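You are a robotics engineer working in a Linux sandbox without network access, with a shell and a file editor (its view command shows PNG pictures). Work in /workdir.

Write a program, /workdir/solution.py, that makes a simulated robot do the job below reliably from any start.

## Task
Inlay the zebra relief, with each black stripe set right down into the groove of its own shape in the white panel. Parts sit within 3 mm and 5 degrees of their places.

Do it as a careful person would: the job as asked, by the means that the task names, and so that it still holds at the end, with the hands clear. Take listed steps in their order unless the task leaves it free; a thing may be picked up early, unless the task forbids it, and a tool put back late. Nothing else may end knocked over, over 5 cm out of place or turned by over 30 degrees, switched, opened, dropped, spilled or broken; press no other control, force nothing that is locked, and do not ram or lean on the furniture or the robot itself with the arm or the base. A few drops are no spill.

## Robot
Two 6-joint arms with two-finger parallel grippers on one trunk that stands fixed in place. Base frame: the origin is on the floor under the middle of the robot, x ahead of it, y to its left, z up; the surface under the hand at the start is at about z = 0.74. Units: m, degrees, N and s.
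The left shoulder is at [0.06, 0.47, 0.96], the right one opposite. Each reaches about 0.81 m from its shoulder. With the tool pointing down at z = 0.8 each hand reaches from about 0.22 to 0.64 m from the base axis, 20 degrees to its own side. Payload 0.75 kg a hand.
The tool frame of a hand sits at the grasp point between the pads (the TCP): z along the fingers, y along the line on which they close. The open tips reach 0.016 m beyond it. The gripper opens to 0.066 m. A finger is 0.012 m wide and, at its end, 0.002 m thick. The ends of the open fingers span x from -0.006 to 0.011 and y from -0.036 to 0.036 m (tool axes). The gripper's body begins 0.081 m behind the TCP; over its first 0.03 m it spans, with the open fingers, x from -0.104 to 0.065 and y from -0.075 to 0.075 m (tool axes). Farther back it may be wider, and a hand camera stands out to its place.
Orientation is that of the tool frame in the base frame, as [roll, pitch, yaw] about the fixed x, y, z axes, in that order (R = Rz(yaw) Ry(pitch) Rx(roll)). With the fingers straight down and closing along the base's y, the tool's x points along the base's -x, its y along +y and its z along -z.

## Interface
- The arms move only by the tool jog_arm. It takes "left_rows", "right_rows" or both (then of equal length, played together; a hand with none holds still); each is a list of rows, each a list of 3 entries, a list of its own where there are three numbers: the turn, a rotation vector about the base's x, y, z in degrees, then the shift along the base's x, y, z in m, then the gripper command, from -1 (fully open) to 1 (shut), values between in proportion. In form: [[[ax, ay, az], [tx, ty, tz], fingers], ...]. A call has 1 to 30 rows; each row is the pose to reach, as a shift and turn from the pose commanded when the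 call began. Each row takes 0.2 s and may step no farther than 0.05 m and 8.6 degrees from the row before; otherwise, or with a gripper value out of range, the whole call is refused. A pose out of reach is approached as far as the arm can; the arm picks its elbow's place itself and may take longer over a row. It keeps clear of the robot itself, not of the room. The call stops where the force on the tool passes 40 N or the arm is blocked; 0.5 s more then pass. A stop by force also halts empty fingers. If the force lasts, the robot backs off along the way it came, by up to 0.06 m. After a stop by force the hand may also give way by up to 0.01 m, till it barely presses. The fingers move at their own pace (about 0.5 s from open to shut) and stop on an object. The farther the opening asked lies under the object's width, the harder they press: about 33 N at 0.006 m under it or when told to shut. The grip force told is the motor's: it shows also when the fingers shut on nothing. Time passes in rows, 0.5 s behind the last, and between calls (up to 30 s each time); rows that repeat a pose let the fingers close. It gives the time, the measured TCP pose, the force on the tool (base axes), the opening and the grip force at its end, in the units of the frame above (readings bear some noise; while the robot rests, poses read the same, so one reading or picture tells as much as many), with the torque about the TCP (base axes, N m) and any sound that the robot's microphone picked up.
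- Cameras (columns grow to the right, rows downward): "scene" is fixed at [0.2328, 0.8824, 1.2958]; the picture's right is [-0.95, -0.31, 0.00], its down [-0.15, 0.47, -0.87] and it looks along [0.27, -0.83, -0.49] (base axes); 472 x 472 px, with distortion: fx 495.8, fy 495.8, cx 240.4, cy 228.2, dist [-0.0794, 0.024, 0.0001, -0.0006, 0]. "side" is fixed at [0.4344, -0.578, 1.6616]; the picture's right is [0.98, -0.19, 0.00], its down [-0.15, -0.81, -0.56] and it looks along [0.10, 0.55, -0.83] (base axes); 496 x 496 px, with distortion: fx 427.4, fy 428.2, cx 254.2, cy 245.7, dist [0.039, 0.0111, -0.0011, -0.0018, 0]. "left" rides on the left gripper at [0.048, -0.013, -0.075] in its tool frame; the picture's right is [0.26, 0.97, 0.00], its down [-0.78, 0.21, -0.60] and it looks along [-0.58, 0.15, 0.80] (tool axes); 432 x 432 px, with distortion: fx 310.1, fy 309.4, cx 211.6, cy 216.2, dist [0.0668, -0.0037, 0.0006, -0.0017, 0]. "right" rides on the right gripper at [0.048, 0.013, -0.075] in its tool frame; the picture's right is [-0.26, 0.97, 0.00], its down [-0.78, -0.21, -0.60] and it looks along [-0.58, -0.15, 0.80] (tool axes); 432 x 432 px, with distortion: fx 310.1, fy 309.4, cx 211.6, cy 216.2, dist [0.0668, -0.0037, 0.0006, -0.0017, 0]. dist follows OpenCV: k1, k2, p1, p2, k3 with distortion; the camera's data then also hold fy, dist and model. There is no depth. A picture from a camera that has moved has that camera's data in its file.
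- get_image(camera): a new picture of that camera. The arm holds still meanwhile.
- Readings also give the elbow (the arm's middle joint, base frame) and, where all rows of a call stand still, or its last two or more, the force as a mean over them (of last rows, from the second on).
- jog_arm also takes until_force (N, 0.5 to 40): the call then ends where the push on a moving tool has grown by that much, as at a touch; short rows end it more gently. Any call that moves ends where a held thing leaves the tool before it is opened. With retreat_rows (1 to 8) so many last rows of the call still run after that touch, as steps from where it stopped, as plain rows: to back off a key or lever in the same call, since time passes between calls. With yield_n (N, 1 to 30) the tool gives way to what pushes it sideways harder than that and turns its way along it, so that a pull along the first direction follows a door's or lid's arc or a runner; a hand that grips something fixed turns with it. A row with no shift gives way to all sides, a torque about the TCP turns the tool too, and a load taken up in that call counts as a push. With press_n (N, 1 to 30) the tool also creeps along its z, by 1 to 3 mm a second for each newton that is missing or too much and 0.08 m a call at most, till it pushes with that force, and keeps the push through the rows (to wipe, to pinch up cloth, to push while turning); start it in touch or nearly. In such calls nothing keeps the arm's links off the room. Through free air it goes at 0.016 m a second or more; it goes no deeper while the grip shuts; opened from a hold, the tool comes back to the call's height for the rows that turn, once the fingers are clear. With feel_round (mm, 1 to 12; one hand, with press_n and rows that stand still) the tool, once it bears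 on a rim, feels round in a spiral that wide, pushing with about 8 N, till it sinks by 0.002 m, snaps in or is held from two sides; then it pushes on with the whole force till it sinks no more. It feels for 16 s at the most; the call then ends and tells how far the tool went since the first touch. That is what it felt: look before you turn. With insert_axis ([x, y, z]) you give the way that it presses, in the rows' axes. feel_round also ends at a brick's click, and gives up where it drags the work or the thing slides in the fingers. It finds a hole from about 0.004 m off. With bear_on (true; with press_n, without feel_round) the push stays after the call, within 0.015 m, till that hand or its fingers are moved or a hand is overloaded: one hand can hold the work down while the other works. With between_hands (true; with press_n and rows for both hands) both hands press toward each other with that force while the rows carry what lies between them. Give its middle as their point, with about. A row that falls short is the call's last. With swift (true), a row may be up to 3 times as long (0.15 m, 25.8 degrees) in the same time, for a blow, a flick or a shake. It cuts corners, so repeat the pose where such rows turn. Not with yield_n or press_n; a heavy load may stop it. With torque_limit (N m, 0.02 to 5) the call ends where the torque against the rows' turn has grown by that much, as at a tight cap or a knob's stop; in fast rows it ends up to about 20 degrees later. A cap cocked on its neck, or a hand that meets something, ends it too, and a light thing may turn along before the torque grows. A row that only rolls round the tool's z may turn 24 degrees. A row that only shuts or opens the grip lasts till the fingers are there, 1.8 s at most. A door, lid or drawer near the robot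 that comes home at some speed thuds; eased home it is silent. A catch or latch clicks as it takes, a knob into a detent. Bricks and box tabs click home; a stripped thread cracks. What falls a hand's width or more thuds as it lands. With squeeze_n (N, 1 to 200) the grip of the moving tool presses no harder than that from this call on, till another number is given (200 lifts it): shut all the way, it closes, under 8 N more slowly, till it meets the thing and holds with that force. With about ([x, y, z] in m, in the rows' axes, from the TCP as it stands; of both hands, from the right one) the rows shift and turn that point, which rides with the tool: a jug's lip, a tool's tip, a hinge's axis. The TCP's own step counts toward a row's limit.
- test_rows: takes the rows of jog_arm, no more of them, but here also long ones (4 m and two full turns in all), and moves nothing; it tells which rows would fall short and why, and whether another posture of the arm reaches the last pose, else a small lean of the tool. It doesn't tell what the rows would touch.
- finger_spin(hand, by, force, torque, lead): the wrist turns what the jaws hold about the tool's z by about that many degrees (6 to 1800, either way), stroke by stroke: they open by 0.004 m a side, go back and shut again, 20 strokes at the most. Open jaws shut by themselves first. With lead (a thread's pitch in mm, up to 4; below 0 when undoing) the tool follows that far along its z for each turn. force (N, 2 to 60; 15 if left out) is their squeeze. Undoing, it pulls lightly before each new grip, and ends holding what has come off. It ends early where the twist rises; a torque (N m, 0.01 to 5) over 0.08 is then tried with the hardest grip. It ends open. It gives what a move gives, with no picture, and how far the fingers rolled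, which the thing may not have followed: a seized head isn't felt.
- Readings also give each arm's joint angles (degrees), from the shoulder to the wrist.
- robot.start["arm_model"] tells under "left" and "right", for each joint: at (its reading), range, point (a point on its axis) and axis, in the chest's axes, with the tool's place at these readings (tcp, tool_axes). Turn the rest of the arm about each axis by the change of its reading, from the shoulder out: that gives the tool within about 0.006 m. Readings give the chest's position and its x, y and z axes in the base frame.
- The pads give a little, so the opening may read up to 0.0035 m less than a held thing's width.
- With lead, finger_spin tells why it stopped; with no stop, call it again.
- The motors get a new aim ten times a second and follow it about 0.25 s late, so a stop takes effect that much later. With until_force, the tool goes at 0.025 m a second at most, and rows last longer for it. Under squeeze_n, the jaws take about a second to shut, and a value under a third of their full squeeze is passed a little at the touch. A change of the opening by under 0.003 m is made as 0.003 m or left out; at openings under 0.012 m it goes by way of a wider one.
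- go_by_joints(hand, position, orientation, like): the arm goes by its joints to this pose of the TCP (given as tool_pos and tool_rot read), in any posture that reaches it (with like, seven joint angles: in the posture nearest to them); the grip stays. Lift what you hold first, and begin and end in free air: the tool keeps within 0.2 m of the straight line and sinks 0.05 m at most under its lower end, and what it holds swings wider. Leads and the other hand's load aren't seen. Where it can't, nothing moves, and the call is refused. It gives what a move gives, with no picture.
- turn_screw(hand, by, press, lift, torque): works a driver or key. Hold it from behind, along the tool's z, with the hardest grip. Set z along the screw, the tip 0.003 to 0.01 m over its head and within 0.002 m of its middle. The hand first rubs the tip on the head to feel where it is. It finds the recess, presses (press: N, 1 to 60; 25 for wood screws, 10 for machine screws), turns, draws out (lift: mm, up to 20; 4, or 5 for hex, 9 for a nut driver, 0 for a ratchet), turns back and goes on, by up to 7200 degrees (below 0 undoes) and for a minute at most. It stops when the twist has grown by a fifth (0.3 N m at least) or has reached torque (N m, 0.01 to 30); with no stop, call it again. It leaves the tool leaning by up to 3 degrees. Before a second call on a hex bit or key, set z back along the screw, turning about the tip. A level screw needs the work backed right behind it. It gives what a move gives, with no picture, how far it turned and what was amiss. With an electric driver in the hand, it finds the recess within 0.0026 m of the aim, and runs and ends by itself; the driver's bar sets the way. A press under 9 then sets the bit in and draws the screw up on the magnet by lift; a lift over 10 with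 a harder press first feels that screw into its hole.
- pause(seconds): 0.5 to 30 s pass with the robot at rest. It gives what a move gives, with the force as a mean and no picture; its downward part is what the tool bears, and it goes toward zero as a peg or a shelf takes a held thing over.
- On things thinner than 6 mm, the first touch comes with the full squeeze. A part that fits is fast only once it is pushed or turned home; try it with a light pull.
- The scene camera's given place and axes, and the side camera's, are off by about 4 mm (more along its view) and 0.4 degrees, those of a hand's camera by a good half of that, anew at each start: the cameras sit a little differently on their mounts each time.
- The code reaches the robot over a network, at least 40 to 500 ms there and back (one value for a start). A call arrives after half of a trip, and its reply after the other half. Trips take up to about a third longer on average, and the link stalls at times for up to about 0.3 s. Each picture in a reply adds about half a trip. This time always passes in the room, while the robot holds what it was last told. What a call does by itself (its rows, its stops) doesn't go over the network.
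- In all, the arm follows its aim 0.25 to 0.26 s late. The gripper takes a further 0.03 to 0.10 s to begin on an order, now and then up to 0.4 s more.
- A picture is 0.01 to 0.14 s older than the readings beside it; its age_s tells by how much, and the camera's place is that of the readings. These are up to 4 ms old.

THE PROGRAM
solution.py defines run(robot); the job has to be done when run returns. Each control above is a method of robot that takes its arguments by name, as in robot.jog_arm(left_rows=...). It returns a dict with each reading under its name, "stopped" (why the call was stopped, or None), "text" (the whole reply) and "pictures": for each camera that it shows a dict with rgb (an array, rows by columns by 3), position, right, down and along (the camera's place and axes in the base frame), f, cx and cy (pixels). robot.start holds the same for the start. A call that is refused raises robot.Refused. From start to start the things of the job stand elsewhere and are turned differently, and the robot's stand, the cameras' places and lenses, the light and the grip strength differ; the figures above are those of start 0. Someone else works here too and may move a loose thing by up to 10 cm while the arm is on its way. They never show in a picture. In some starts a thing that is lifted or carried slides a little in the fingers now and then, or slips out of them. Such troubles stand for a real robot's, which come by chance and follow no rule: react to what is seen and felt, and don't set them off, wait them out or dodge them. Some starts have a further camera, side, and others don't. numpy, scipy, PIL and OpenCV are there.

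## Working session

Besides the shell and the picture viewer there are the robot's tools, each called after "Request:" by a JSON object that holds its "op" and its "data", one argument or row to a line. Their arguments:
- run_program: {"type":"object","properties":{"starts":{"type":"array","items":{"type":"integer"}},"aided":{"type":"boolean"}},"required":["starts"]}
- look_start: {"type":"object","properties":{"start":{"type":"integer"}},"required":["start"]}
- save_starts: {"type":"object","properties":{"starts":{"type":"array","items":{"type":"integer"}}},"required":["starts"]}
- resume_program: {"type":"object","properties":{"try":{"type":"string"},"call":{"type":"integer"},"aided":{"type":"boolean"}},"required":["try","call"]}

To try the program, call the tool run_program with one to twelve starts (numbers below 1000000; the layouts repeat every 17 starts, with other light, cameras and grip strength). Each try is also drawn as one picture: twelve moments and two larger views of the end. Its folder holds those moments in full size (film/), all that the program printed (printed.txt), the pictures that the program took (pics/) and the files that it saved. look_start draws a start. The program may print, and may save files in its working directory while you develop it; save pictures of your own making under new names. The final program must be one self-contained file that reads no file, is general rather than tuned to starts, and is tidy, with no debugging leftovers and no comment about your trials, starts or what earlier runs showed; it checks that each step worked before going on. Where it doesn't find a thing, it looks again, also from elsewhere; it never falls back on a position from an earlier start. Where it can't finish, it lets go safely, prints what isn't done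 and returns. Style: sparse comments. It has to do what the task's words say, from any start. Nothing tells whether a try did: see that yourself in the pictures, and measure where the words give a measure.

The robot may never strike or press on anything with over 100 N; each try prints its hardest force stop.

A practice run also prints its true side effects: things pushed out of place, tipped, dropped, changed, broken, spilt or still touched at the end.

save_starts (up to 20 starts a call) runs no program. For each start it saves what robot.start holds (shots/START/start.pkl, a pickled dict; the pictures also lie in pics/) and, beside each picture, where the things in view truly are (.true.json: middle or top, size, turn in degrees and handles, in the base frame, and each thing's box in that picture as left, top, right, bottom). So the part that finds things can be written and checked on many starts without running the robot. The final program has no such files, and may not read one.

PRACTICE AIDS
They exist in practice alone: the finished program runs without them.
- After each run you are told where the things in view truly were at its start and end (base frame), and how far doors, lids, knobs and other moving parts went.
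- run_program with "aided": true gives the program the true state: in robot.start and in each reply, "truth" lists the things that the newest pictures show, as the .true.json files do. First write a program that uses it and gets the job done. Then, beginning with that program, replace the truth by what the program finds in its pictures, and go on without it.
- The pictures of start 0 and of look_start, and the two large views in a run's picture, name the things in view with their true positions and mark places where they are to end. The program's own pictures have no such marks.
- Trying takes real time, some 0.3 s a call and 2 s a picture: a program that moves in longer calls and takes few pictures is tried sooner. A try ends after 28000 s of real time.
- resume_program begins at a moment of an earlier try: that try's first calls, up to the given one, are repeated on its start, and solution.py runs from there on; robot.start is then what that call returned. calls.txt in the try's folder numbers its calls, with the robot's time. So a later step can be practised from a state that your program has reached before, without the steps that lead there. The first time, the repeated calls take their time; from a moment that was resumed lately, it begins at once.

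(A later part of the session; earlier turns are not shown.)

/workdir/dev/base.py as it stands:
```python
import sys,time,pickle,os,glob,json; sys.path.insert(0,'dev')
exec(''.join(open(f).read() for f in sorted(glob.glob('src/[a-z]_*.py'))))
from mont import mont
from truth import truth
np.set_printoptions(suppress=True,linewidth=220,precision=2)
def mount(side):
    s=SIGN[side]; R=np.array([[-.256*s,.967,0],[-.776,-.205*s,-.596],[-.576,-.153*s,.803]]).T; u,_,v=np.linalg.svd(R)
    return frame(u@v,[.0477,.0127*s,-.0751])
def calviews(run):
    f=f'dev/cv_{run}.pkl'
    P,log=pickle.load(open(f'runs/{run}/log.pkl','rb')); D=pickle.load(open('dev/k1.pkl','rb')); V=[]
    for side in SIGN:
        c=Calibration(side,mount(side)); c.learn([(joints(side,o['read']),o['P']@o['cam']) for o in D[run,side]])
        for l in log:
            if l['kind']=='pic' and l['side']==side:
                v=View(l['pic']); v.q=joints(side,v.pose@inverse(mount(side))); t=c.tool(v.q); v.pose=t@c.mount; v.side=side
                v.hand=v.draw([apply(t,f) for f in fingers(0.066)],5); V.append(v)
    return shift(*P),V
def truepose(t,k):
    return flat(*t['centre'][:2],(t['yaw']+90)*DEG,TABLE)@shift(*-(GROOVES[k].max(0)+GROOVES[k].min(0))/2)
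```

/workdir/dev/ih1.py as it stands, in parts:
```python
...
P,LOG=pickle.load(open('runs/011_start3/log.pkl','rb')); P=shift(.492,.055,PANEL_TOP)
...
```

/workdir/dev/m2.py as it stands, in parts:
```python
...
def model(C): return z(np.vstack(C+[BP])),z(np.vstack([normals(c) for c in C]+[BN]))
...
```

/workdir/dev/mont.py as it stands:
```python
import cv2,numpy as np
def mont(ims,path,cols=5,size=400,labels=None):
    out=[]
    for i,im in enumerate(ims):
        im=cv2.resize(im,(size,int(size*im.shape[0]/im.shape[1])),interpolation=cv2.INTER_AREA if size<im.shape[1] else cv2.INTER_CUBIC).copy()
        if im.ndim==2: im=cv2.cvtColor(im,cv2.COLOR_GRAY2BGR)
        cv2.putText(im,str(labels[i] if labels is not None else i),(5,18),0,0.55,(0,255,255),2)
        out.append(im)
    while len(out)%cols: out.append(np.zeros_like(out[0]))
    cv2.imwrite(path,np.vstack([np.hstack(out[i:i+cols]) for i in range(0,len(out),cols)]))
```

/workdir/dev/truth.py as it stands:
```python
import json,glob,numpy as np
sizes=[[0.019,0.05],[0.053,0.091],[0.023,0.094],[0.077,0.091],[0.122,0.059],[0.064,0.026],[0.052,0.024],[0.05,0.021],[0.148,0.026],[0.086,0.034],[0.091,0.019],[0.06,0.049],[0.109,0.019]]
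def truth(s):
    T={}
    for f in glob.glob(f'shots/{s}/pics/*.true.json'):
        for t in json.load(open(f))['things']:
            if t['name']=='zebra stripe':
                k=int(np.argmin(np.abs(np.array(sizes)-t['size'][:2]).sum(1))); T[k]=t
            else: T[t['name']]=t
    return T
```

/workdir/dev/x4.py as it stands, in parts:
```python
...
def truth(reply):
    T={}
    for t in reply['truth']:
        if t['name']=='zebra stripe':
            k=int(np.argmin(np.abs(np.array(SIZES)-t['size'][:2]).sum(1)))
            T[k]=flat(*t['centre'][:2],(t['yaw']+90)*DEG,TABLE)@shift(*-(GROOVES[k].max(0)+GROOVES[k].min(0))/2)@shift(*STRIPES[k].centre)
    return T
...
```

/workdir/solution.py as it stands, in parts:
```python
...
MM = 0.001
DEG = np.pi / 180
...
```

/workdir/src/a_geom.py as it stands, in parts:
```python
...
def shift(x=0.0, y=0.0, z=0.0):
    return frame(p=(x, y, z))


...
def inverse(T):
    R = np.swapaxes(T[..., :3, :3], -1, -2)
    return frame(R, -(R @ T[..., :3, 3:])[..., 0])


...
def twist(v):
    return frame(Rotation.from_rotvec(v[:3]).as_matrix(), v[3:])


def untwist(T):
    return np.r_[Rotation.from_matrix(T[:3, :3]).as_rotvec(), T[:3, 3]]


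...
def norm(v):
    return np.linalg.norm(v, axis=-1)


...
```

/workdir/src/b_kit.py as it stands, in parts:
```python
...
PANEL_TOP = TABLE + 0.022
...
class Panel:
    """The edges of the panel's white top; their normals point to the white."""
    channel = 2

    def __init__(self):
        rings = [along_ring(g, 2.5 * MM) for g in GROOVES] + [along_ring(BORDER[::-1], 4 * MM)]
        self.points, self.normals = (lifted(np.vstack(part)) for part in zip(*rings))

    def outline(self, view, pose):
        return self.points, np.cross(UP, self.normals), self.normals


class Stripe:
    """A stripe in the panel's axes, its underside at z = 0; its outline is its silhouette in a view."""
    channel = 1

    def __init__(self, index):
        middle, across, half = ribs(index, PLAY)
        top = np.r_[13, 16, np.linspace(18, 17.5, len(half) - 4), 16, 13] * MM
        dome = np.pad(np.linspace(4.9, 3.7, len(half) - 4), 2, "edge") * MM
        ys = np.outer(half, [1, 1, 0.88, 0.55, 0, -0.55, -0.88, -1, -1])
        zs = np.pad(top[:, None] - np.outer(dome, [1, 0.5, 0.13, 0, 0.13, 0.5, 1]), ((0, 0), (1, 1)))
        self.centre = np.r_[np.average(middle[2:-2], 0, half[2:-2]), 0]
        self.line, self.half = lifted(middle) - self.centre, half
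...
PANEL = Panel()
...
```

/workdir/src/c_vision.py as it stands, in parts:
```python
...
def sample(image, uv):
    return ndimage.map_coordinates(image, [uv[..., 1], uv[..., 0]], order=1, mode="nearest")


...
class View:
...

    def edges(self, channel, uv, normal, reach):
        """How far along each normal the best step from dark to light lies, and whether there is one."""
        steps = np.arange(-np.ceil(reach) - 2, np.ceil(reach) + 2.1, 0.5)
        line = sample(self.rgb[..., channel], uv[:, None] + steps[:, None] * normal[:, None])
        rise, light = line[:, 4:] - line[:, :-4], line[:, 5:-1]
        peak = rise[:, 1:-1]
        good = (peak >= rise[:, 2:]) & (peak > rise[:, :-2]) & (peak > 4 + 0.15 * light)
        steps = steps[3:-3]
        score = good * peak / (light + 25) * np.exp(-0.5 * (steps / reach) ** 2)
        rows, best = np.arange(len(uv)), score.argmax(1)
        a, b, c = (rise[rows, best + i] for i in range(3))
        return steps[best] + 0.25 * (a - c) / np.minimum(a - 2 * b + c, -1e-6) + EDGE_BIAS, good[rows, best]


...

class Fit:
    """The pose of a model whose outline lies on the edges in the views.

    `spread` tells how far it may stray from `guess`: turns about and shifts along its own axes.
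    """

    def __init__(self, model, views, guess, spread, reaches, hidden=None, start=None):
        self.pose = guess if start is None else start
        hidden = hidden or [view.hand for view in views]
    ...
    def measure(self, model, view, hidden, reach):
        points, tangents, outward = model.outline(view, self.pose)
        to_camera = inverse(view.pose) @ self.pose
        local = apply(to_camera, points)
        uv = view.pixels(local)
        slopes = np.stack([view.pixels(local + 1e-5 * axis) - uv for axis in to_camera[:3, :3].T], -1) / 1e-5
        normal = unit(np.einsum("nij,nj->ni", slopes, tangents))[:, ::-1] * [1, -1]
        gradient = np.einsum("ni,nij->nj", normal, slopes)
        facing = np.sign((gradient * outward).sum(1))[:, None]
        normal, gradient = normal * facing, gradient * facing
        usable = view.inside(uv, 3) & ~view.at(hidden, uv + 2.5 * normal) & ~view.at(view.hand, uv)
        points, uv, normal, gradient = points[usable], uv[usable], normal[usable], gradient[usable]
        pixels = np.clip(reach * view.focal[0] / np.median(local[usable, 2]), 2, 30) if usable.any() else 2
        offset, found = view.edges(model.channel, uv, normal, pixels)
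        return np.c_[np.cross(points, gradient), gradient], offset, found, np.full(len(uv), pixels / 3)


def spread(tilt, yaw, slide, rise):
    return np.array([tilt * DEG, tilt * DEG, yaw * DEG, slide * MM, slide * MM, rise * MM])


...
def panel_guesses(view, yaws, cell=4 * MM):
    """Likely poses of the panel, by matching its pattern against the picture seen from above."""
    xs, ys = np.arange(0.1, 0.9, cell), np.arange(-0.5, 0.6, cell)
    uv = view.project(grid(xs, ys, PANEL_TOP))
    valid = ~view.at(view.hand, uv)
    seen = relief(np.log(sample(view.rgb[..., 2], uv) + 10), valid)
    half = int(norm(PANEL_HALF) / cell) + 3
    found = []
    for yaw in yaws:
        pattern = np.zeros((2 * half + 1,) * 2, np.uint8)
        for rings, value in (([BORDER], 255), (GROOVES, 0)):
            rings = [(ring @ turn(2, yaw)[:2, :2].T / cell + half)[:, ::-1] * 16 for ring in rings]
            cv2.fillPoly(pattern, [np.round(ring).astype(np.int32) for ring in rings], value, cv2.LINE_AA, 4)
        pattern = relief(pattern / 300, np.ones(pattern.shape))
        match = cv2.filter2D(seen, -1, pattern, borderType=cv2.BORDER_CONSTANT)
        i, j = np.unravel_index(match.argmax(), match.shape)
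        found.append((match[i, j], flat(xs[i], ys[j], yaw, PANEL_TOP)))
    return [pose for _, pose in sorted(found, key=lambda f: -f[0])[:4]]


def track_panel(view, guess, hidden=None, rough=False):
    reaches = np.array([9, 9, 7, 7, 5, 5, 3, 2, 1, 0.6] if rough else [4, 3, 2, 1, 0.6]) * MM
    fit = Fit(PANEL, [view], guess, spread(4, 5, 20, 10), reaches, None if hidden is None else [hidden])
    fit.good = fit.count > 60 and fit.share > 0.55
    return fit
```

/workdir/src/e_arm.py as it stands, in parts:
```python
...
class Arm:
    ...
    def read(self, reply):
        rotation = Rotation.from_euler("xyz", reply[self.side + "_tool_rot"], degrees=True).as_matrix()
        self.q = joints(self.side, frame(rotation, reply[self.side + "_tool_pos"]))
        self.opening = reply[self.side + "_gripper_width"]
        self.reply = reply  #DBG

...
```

View /workdir/view/t.png

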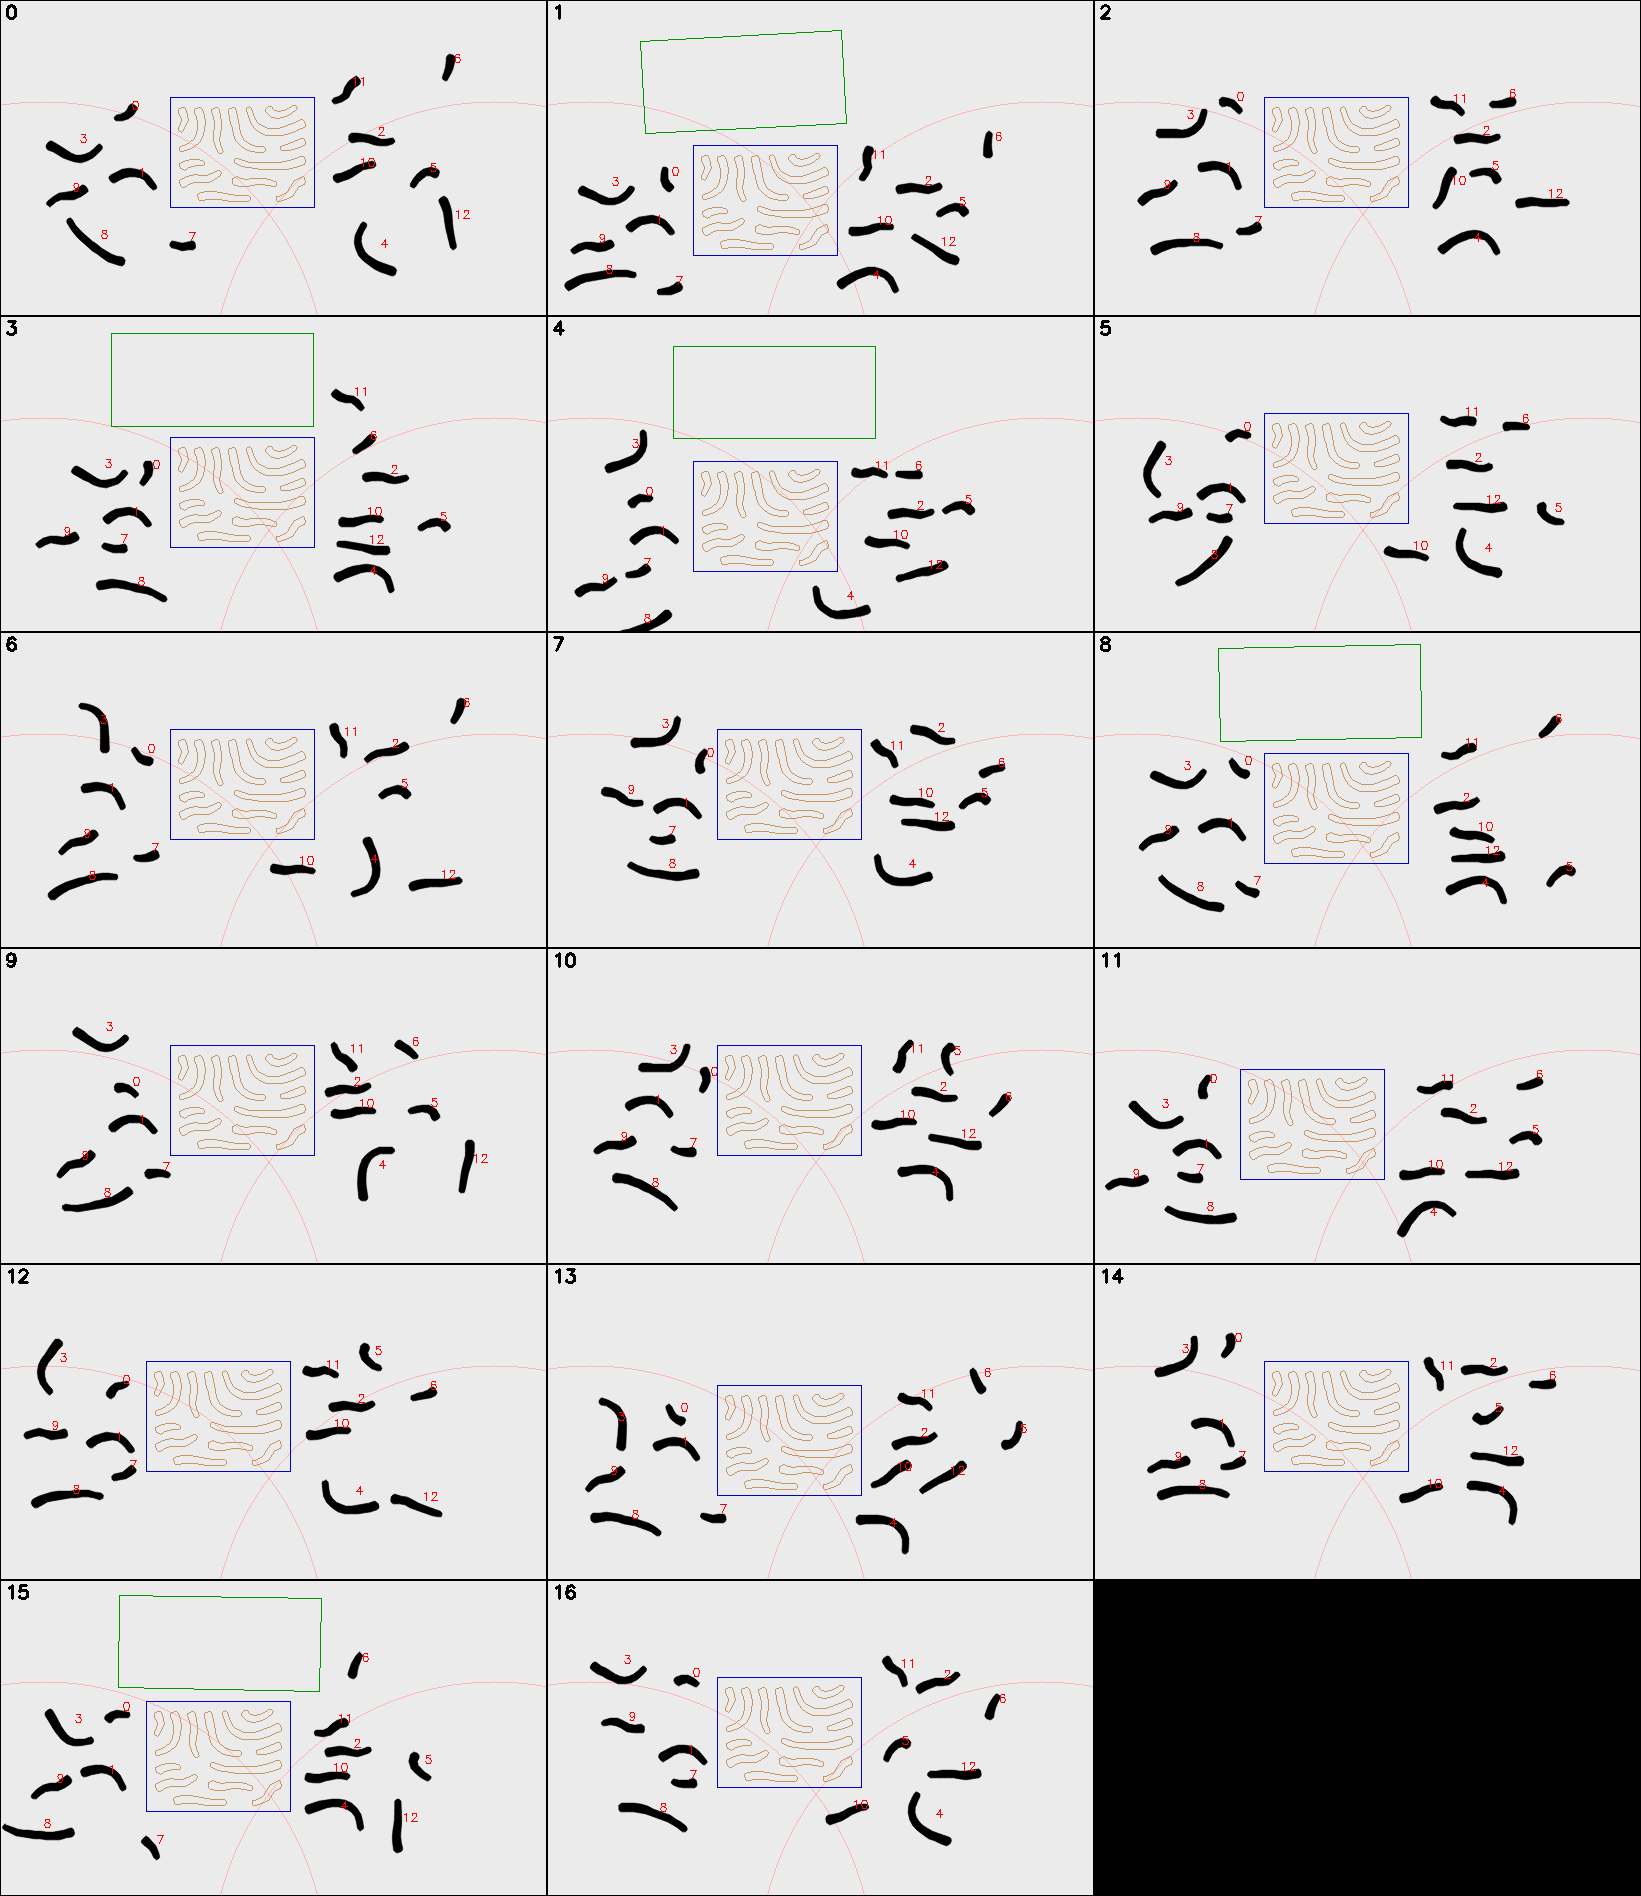

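```bash
cd /workdir; cat dev/ih1.py; python - <<'E'
import re
s=open('src/c_vision.py').read()
old=s[s.index('    def edges(self'):s.index('class Fit:')]
open('dev/old_edges.txt','w').write(old)
new='''    def edges(self, uv, normal, reach, inverted):
        """How far along each normal the best step in colour lies, and whether there is one.

        A step from light to dark counts only by the share `inverted`.
        """
        steps = np.arange(-np.ceil(reach) - 4, np.ceil(reach) + 4.1, 0.5)
        at, aside = uv[:, None] + steps[:, None] * normal[:, None], normal[:, None, ::-1] * [1, -1]
        line = sum(sample(self.rgb, at + d * aside) for d in (-1.5, 0, 1.5)) / 3
        rise = line[:, 4:] - line[:, :-4]
        sharp = rise[:, 4:-4] - (rise[:, 8:] + rise[:, :-8]) / 2
        strength = np.where((sharp * rise[:, 4:-4]).sum(-1) > 0, norm(sharp) / np.sqrt(3), 0)
        peak, light, steps = strength[:, 1:-1], line[:, 7:-7].mean(-1), steps[7:-7]
        score = np.where(sharp[:, 1:-1].sum(-1) > 0, 1, inverted) * np.sqrt(peak / (light + 25))
        score *= (peak >= strength[:, 2:]) & (peak > strength[:, :-2]) & (peak > 3 + 0.04 * light)
        rows, best = np.arange(len(uv)), (score * np.exp(-0.5 * (steps / reach) ** 2)).argmax(1)
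        a, b, c = (strength[rows, best + i] for i in range(3))
        return steps[best] + 0.25 * (a - c) / np.minimum(a - 2 * b + c, -1e-6) + EDGE_BIAS, score[rows, best] > 0


EDGE_BIAS = 0.2


'''
s=s.replace(old,new)
s=s.replace('''    return ndimage.map_coordinates(image, [uv[..., 1], uv[..., 0]], order=1, mode="nearest")''','''    if not uv.size:
        return np.zeros(uv.shape[:-1] + image.shape[2:])
    return cv2.remap(image, uv.astype(np.float32), None, cv2.INTER_LINEAR, borderMode=cv2.BORDER_REPLICATE)''')
s=s.replace('view.edges(model.channel, uv, normal, pixels)','view.edges(uv, normal, pixels, model.inverted)')
s=s.replace('sample(view.rgb[..., 2], uv)','sample(view.rgb, uv)[..., 2]')
open('src/c_vision.py','w').write(s)
s=open('src/b_kit.py').read()
s=s.replace('    channel = 2\n','    inverted = 0.0\n').replace('    channel = 1\n','    inverted = 0.6\n')
open('src/b_kit.py','w').write(s)
E
cat > dev/p1.py <<'E'
from base import *
U=np.array([DEG]*3+[MM]*3)
def mk(d):
    v=View.__new__(View); v.__dict__.update(d); return v
new=View.edges
def old(self, uv, normal, reach,inv):
        steps = np.arange(-np.ceil(reach) - 2, np.ceil(reach) + 2.1, 0.5)
        line = sample(self.rgb, uv[:, None] + steps[:, None] * normal[:, None])[...,2]
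        rise, light = line[:, 4:] - line[:, :-4], line[:, 5:-1]
        peak = rise[:, 1:-1]
        good = (peak >= rise[:, 2:]) & (peak > rise[:, :-2]) & (peak > 4 + 0.15 * light)
        steps = steps[3:-3]
        score = good * peak / (light + 25) * np.exp(-0.5 * (steps / reach) ** 2)
        rows, best = np.arange(len(uv)), score.argmax(1)
        a, b, c = (rise[rows, best + i] for i in range(3))
        return steps[best] + 0.25 * (a - c) / np.minimum(a - 2 * b + c, -1e-6) + EDGE_BIAS, good[rows, best]
for run in ('007_start7','009_start3'):
  try: P,V=calviews(run)
  except Exception as e: print(run,e); continue
  rng=np.random.default_rng(0)
  for v in V[:14]:
    o=''; g=P@twist(rng.normal(size=6)*[1,1,2,4,4,2]*U)
    for e in (old,new):
        View.edges=e; t=time.time(); f=track_panel(v,g,rough=True); o+=f' | {f.count} {f.share:.2f} {untwist(inverse(P)@f.pose)/U} {time.time()-t:.2f}'
    print(o)
E
python -c "
import pickle; print(pickle.load(open('dev/k1.pkl','rb')).keys())"; python dev/p1.py
```

```text
from base import *
U=np.r_[[DEG]*3,[MM]*3]
def mk(d):
    v=View.__new__(View); v.__dict__.update(d); return v
def grasps(k):
    line=STRIPES[k].line[2:-2]; mid=(line[1:]+line[:-1])/2; d=line[1:]-line[:-1]
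    for m,e in zip(mid,d):
        for flip in (0,1):
            for lean in range(-30,41,5):
                yield downward(m+[0,0,.007+.005*abs(np.sin(lean*DEG))],np.arctan2(e[1],e[0])+flip*np.pi,lean*DEG)@shift(-.0023,0,-.016)
P,LOG=pickle.load(open('runs/011_start3/log.pkl','rb')); P=shift(.492,.055,PANEL_TOP)
ims=[]
for k in (7,1,8):
    vs=[mk(d) for tag,j,d in LOG if j==k and tag=='over']
    g=min(grasps(k),key=lambda g:norm(untwist(inverse(P@STRIPES[k].seat@shift(z=.025)@g)@vs[0].tool)/U))
    for v in (vs[0],vs[7]):
        f=Fit(STRIPES[k],[v],v.tool@inverse(g),spread(1,2,1.5,1),np.array([3,2,1.5,1,.7])*MM); print(k,f.count,f.share,untwist(g@inverse(v.tool)@f.pose)/U)
        Z=2.5; im=cv2.resize((255*(v.rgb/255)**.6).astype(np.uint8)[...,::-1],None,fx=Z,fy=Z,interpolation=cv2.INTER_CUBIC)
        p=v.project(apply(f.pose,STRIPES[k].outline(v,f.pose)[0]))
        for q in p: cv2.circle(im,tuple(np.round((q+.5)*Z-.5).astype(int)),2,(0,0,255),-1)
        c,_=cv2.findContours(cv2.resize(v.hand.astype(np.uint8),None,fx=Z,fy=Z),cv2.RETR_LIST,cv2.CHAIN_APPROX_NONE); cv2.drawContours(im,c,-1,(0,255,0),1)
        ims.append(im[:900,200:850])
cv2.imwrite('view/t.png',np.vstack([np.hstack(ims[0::2]),np.hstack(ims[1::2])]))
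dict_keys([('008_start7', 'left'), ('008_start7', 'right'), ('008_start3', 'left'), ('008_start3', 'right')])
007_start7 too many values to unpack (expected 2)
009_start3 too many values to unpack (expected 2)
```

```bash
cd /workdir; sed -i "s/('007_start7','009_start3')/('008_start7','008_start3')/" dev/p1.py; python dev/p1.py
```

```text
 | 655 1.00 [-0.09  0.13  0.02  0.02 -0.19  0.23] 0.03 | 655 1.00 [-0.09  0.13  0.02  0.02 -0.19  0.23] 0.07
 | 585 1.00 [-0.02  0.03  0.05 -0.07  0.08  0.38] 0.02 | 585 1.00 [-0.02  0.04  0.05 -0.07  0.08  0.36] 0.05
 | 824 1.00 [ 0.03  0.1   0.05 -0.03  0.2   0.24] 0.03 | 823 1.00 [ 0.02  0.11  0.06 -0.01  0.2   0.24] 0.08
 | 1000 0.99 [ 0.04  0.07  0.02  0.09  0.16 -0.37] 0.02 | 1000 0.99 [ 0.06  0.07  0.03  0.11  0.18 -0.38] 0.07
 | 1314 1.00 [ 0.    0.06  0.02 -0.14  0.39 -0.05] 0.03 | 1300 0.99 [ 0.02  0.08  0.01 -0.13  0.34 -0.13] 0.08
 | 678 1.00 [ 0.06 -0.    0.01 -0.02  0.34  0.31] 0.02 | 678 1.00 [ 0.08 -0.    0.   -0.02  0.36  0.32] 0.06
 | 1343 0.99 [ 0.02  0.04  0.03  0.21  0.4  -0.22] 0.03 | 1345 0.99 [ 0.04  0.02  0.05  0.28  0.32 -0.29] 0.09
 | 1214 1.00 [ 0.    0.05  0.01  0.17  0.05 -0.09] 0.03 | 1196 0.98 [ 0.02  0.07  0.03  0.2   0.05 -0.16] 0.08
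 | 1192 1.00 [-0.01  0.05 -0.01 -0.13  0.11  0.05] 0.03 | 1192 1.00 [ 0.03  0.07  0.   -0.12  0.15  0.05] 0.08
 | 1150 1.00 [-0.05  0.05  0.01  0.01 -0.36  0.33] 0.03 | 1150 1.00 [-0.04  0.05  0.02  0.02 -0.38  0.27] 0.08
 | 853 1.00 [0.01 0.01 0.   0.16 0.17 0.22] 0.03 | 853 1.00 [0.02 0.01 0.   0.16 0.17 0.21] 0.08
 | 826 1.00 [-0.    0.05  0.02  0.08  0.09 -0.2 ] 0.03 | 826 1.00 [ 0.01  0.05  0.02  0.08  0.09 -0.2 ] 0.08
 | 603 1.00 [ 0.05  0.04 -0.   -0.07 -0.06 -0.03] 0.02 | 603 1.00 [ 0.07  0.04  0.01 -0.09 -0.04 -0.03] 0.06
 | 736 0.99 [ 0.   -0.03 -0.    0.35 -0.08  0.17] 0.02 | 735 0.99 [ 0.01 -0.04  0.02  0.39 -0.16  0.15] 0.05
 | 699 1.00 [-0.03  0.    0.01 -0.05 -0.09 -0.06] 0.03 | 699 1.00 [-0.04  0.    0.01 -0.04 -0.09 -0.07] 0.07
 | 702 1.00 [ 0.01 -0.01  0.01 -0.03  0.02 -0.16] 0.02 | 702 1.00 [-0.01  0.    0.02 -0.03  0.01 -0.19] 0.06
 | 434 1.00 [-0.   -0.01 -0.03  0.1  -0.02  0.32] 0.02 | 435 1.00 [ 0.01 -0.03 -0.01  0.14  0.03  0.34] 0.04
 | 982 1.00 [ 0.02 -0.01 -0.02 -0.12  0.22  0.15] 0.03 | 973 0.99 [ 0.04  0.01 -0.04 -0.13  0.23  0.11] 0.06
 | 744 1.00 [-0.06 -0.05  0.02  0.01 -0.19  0.04] 0.02 | 744 1.00 [-0.04 -0.04  0.03  0.02 -0.19  0.04] 0.06
 | 1070 1.00 [-0.02 -0.01 -0.01  0.06 -0.26  0.09] 0.03 | 1070 1.00 [-0.01 -0.01 -0.    0.08 -0.25  0.06] 0.07
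 | 437 1.00 [-0.02  0.01 -0.   -0.11  0.34  0.22] 0.02 | 436 1.00 [-0.01  0.02 -0.   -0.11  0.36  0.24] 0.04
 | 773 1.00 [ 0.01 -0.03  0.    0.05 -0.19 -0.03] 0.02 | 773 1.00 [ 0.01 -0.02  0.    0.05 -0.2  -0.04] 0.06
 | 754 1.00 [-0.03 -0.08  0.04  0.04 -0.02  0.06] 0.03 | 754 1.00 [-0.04 -0.09  0.05  0.04 -0.02  0.07] 0.06
 | 1364 1.00 [-0.02 -0.04 -0.01 -0.12 -0.11  0.55] 0.03 | 1355 0.99 [ 0.   -0.05  0.01 -0.13  0.01  0.56] 0.07
 | 1221 1.00 [-0.06  0.07 -0.05 -0.39 -0.48  0.25] 0.03 | 1199 0.98 [-0.05  0.1  -0.03 -0.36 -0.46  0.22] 0.07
 | 716 1.00 [-0.02  0.03  0.03  0.   -0.11 -0.22] 0.02 | 716 1.00 [-0.03  0.04  0.03  0.   -0.1  -0.22] 0.06
 | 780 1.00 [ 0.04  0.02 -0.01 -0.06  0.04  0.15] 0.02 | 780 1.00 [ 0.04  0.01 -0.01 -0.05  0.06  0.15] 0.06
 | 553 1.00 [-0.09 -0.    0.03  0.12 -0.18  0.06] 0.02 | 553 1.00 [-0.09  0.01  0.04  0.13 -0.17  0.07] 0.06
```

```bash
cd /workdir; python - <<'E'
s=open('src/c_vision.py').read()
i=s.index('def track_panel')
s=s[:i]+'''def track_panel(view, guess, hidden=None, rough=False):
    reaches = np.array([9, 9, 7, 7, 5, 5, 3, 2, 1, 0.6] if rough else [4, 3, 2, 1, 0.6]) * MM
    fit = Fit(PANEL, [view], guess, spread(4, 5, 20, 10), reaches, None if hidden is None else [hidden])
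    fit.good = fit.count > 60 and fit.share > 0.7
    return fit


def find_panel(view, yaws):
    return max((track_panel(view, guess, rough=True) for guess in panel_guesses(view, yaws)), key=lambda f: f.count)
'''
open('src/c_vision.py','w').write(s)
E
cat > dev/p2.py <<'E'
from base import *
U=np.array([DEG]*3+[MM]*3)
for s in sorted(map(int,os.listdir('shots'))):
    st=pickle.load(open(f'shots/{s}/start.pkl','rb')); P=shift(*truth(s)['grooved panel']['centre'][:2],PANEL_TOP); o=f'{s:2d}'
    for c in ('scene','side','left','right'):
        if c not in st['pictures']: o+=' | '+' '*40; continue
        v=View(st['pictures'][c]); t=time.time(); f=find_panel(v,np.arange(-180,180,4)*DEG)
        o+=f' | {f.count:4d} {f.share:.2f} '+' '.join(f'{x:4.0f}' for x in untwist(inverse(P)@f.pose)/U)
    print(o,round(time.time()-t,2),st['pictures']['scene']['position'])
E
python dev/p2.py
```

```text
 0 | 1324 0.97   -0   -0    0    4  -13    1 | 1365 1.00    0   -0    0   -1    2    1 |  614 0.67   -1    1   -3   -8  -10   -2 |  692 0.60   -0   -1    2   -0    7    3 0.5 [0.23 0.88 1.3 ]
 1 | 1324 0.97    0    0    0    2   -1  -11 |  983 0.72    0    0    0   -1    5   -2 |  249 0.18    2    0  163  387  254    3 |  661 0.81   -0   -0   -3    7   -5    2 0.48 [0.08 0.93 1.28]
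 2 | 1335 0.98   -0    1   -0   -5    7    5 | 1325 0.97    0    0    0   -5    8    5 |  746 0.75   -2    3    5   -2    9   -2 |  776 0.61   -1   -0    3   -6    4   -5 0.49 [0.25 0.9  1.17]
 3 | 1339 0.98    0    0    0   -9   -6   -5 |  877 0.64   -0   -0   -0   -2    2    2 |  435 0.66   -1   -2   -3   -3  -14    7 |  867 0.77    0   -0    0    2    0   -0 0.49 [ 0.16 -0.77  1.27]
 4 | 1358 0.99   -0   -0    0    7   -6   -3 |  975 0.71    0   -0    0   -3    3   -1 |  374 0.27   -0    1   68  287  166    6 |  649 0.80    1    3   -1   -5   -3    2 0.45 [0.32 1.01 1.09]
 5 | 1343 0.98   -0   -0    0   10  -11    2 | 1354 0.99    0   -0    0   -1   -1   -4 |  607 0.66    1    3   -4  -24    1  -14 |  814 0.79   -1   -2   -1    9   -3    4 0.45 [0.03 1.17 1.41]
 6 | 1358 0.99   -0   -0    0    5    1    2 | 1339 0.98    0   -0   -0   10   -2    2 |  405 0.63   -1    2    1   -6   -3   -1 |  689 0.64    0    2   -5    3  -19   -3 0.47 [0.28 0.97 1.07]
 7 | 1320 0.97   -0   -0    0   -1    3   -3 | 1302 0.95   -0   -0   -0    3   -6    6 |  696 0.69    2   -2    0   12    9   -4 |  666 0.69    1   -3   -3   15    1   18 0.46 [ 0.23 -0.81  1.17]
 8 | 1326 0.97   -0    0   -0   -7   -1    3 | 1357 0.99    0   -0    0   -1    2    1 |  309 0.72    3   -1   -2   -3   15   -8 |  827 0.78   -2   -1    2   -1   -6   -4 0.45 [0.01 0.82 1.21]
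 9 | 1304 0.96    0   -0   -0   -1   -8    4 |  316 0.23   -0   -0   -0 -132  282    5 |  238 0.17    2    3 -111  195  175    1 |  507 0.59   -0    1    0   -2   -3   -7 0.44 [ 0.11 -0.85  1.2 ]
10 | 1357 0.99    0   -0    0    2   -4    4 | 1347 0.99   -0    0    0   -1   -0   -2 |  379 0.68    1   -0   -4  -11   -7   -8 |  495 0.57   -3   -1   -1    7  -18   -2 0.42 [0.26 0.92 1.07]
11 | 1326 0.97   -0    0   -0    0   -4    3 | 1206 0.88   -0    0    0   -5   -3   -2 |  315 0.23    0   -1 -110  288  215   -2 |  788 0.67   -1    0   -2    3  -13   -3 0.44 [0.02 0.95 1.12]
12 | 1355 0.99   -0    0    0   -3   -2   10 | 1349 0.99    0   -0    0   -0    5   -1 |  769 0.74    1    1   -1   -5    7   -5 |  260 0.20   -2    1  174  -23 -118    0 0.48 [0.24 0.99 1.1 ]
13 | 1338 0.98   -0    0    0   -1   -3    1 |  280 0.21   -1   -1 -118   39  424   -7 |  425 0.67    2   -2   -4   -4    2   -1 |  796 0.66    2   -1   -2    2   10    4 0.46 [0.03 1.22 1.31]
14 | 1343 0.98   -0    0    1    6   -1   -5 | 1363 1.00    0    0   -0    3    2    0 | 1017 0.77    2   -0    3    7   25    1 |  741 0.58    0    0   -2    0   -7   -0 0.45 [0.11 0.87 1.23]
15 | 1293 0.95    0    0    0   -3    5    0 | 1347 0.99   -0    0    0    0    2    3 |  629 0.75    0   -3   -1   17   -4    0 |  644 0.71    0    2   -0   -5   -5   -6 0.46 [-0.01  0.88  1.19]
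16 | 1307 0.96    0   -0    0   -5    1    1 | 1364 1.00    0    0    0   -2   -1    2 |  380 0.60   -2   -1   -1   -0  -13   11 |  534 0.63    2    1    3  -17   26    7 0.42 [ 0.03 -0.76  1.15]
17 | 1347 0.99    0    0    0  -17    1    2 |  704 0.52    0    0   -0   -0   -5   -4 |  563 0.66   -1    0   -3  -11  -16    3 |  671 0.67   -0   -1    2   -4    6    0 0.47 [ 0.16 -0.79  1.3 ]
18 | 1346 0.99   -0   -0    0    1    2   -2 | 1331 0.98   -0    0    0   -8    2   -5 |  409 0.81   -3    2    3   -3  -14    7 |  436 0.66   -0   -0   -3    7   -7    2 0.42 [0.07 0.97 1.14]
19 | 1328 0.97    0   -0    0    3    4   -8 | 1360 1.00   -0    0   -0    1   -4   -1 |  652 0.72   -2    3    5   -1   12   -0 |  603 0.63   -2    0    3   -6    1   -6 0.46 [0.06 0.86 1.06]
20 | 1355 0.99    0   -0   -0   -4    5   -2 | 1352 0.99    0   -0    0   11    2   -4 |  276 0.57   -1   -1   -2   -7  -11    7 |  666 0.70    0   -0    0   -2    2    1 0.46 [0.17 0.93 1.14]
21 | 1353 0.99   -0   -0   -0    2   -3    2 |  780 0.57    0    0    0    1   -0   -4 |  136 0.21    1   -1 -100  275   59   -2 |  750 0.74    1    3   -1  -10   -7   -2 0.45 [-0.03  1.26  1.33]
22 | 1356 0.99   -0   -0    0    3   -5    2 | 1154 0.85   -0   -0    0    4    2   -1 |  495 0.66    1    3   -4  -19   -2  -13 |  605 0.61   -1   -2   -1   11   -9    3 0.43 [0.21 0.94 1.11]
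23 | 1352 0.99   -0   -0   -0    7    3    6 | 1365 1.00    0    0    0    1    2   -5 |  849 0.67   -0    2    1   -8    3   -6 |  843 0.66    0    2   -5   -4  -22   -6 0.47 [ 0.23 -0.91  1.07]
24 | 1309 0.96   -0   -0   -0    5   -5   -4 | 1333 0.98    0    0    0   -2   -2    3 |  493 0.55    2   -2    0   13   13    0 |  446 0.56    1   -3   -3   22    1    8 0.48 [0.03 0.78 1.16]
25 | 1343 0.98   -0   -0   -0    3   -2    3 | 1365 1.00   -0    0    0   -3    1    1 |  632 0.76    3   -1   -2    3    9   -6 |  745 0.65   -2   -1    2    4   -7   -1 0.5 [0.06 0.85 1.17]Traceback (most recent call last):
  File "/workdir/dev/p2.py", line 4, in <module>
    st=pickle.load(open(f'shots/{s}/start.pkl','rb')); P=shift(*truth(s)['grooved panel']['centre'][:2],PANEL_TOP); o=f'{s:2d}'
                                                                ~~~~~~~~^^^^^^^^^^^^^^^^^
KeyError: 'grooved panel'
```

```bash
cd /workdir; for s in 26 27 28 29 30 31 32 33 46 63 80; do python - <<E
import sys; sys.path.insert(0,'dev')
from truth import truth
print($s,list(truth($s).keys()))
E
done; ls shots/26/pics; python - <<'E'
import cv2,numpy as np
ims=[cv2.resize(cv2.imread(f'/workdir/shots/26/pics/000_{c}.png'),(450,450)) for c in('scene','left','right')]
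cv2.imwrite('/workdir/view/t.png',np.hstack(ims))
E
```

```text
26 [0, 1, 2, 3, 4, 5, 6, 7, 8, 9, 10, 11, 12, 'long frame rail', 'flower heart']
27 [0, 1, 2, 3, 4, 5, 6, 7, 8, 9, 10, 11, 12, 'grooved panel']
28 [0, 1, 2, 3, 4, 5, 6, 7, 8, 9, 10, 11, 12, 'grooved panel', 'zebra leaflet']
29 [0, 1, 2, 3, 4, 5, 6, 7, 8, 9, 10, 11, 12, 'grooved panel']
30 [0, 1, 2, 3, 4, 5, 6, 7, 8, 9, 10, 11, 12, 'grooved panel', 'zebra leaflet']
31 [0, 1, 2, 3, 4, 5, 6, 7, 8, 9, 10, 11, 12, 'grooved panel']
32 [0, 1, 2, 3, 4, 5, 6, 7, 8, 9, 10, 11, 12, 'grooved panel', 'zebra leaflet']
33 [0, 1, 2, 3, 4, 5, 6, 7, 8, 9, 10, 11, 12, 'grooved panel', 'zebra leaflet']
46 [0, 1, 2, 3, 4, 5, 6, 7, 8, 9, 10, 11, 12, 'grooved panel', 'zebra leaflet']
63 [0, 1, 2, 3, 4, 5, 6, 7, 8, 9, 10, 11, 12, 'grooved panel']
80 [0, 1, 2, 3, 4, 5, 6, 7, 8, 9, 10, 11, 12, 'grooved panel']
000_left.json
000_left.png
000_left.true.json
000_right.json
000_right.png
000_right.true.json
000_scene.json
000_scene.png
000_scene.true.json
000_side.json
000_side.png
000_side.true.json
```

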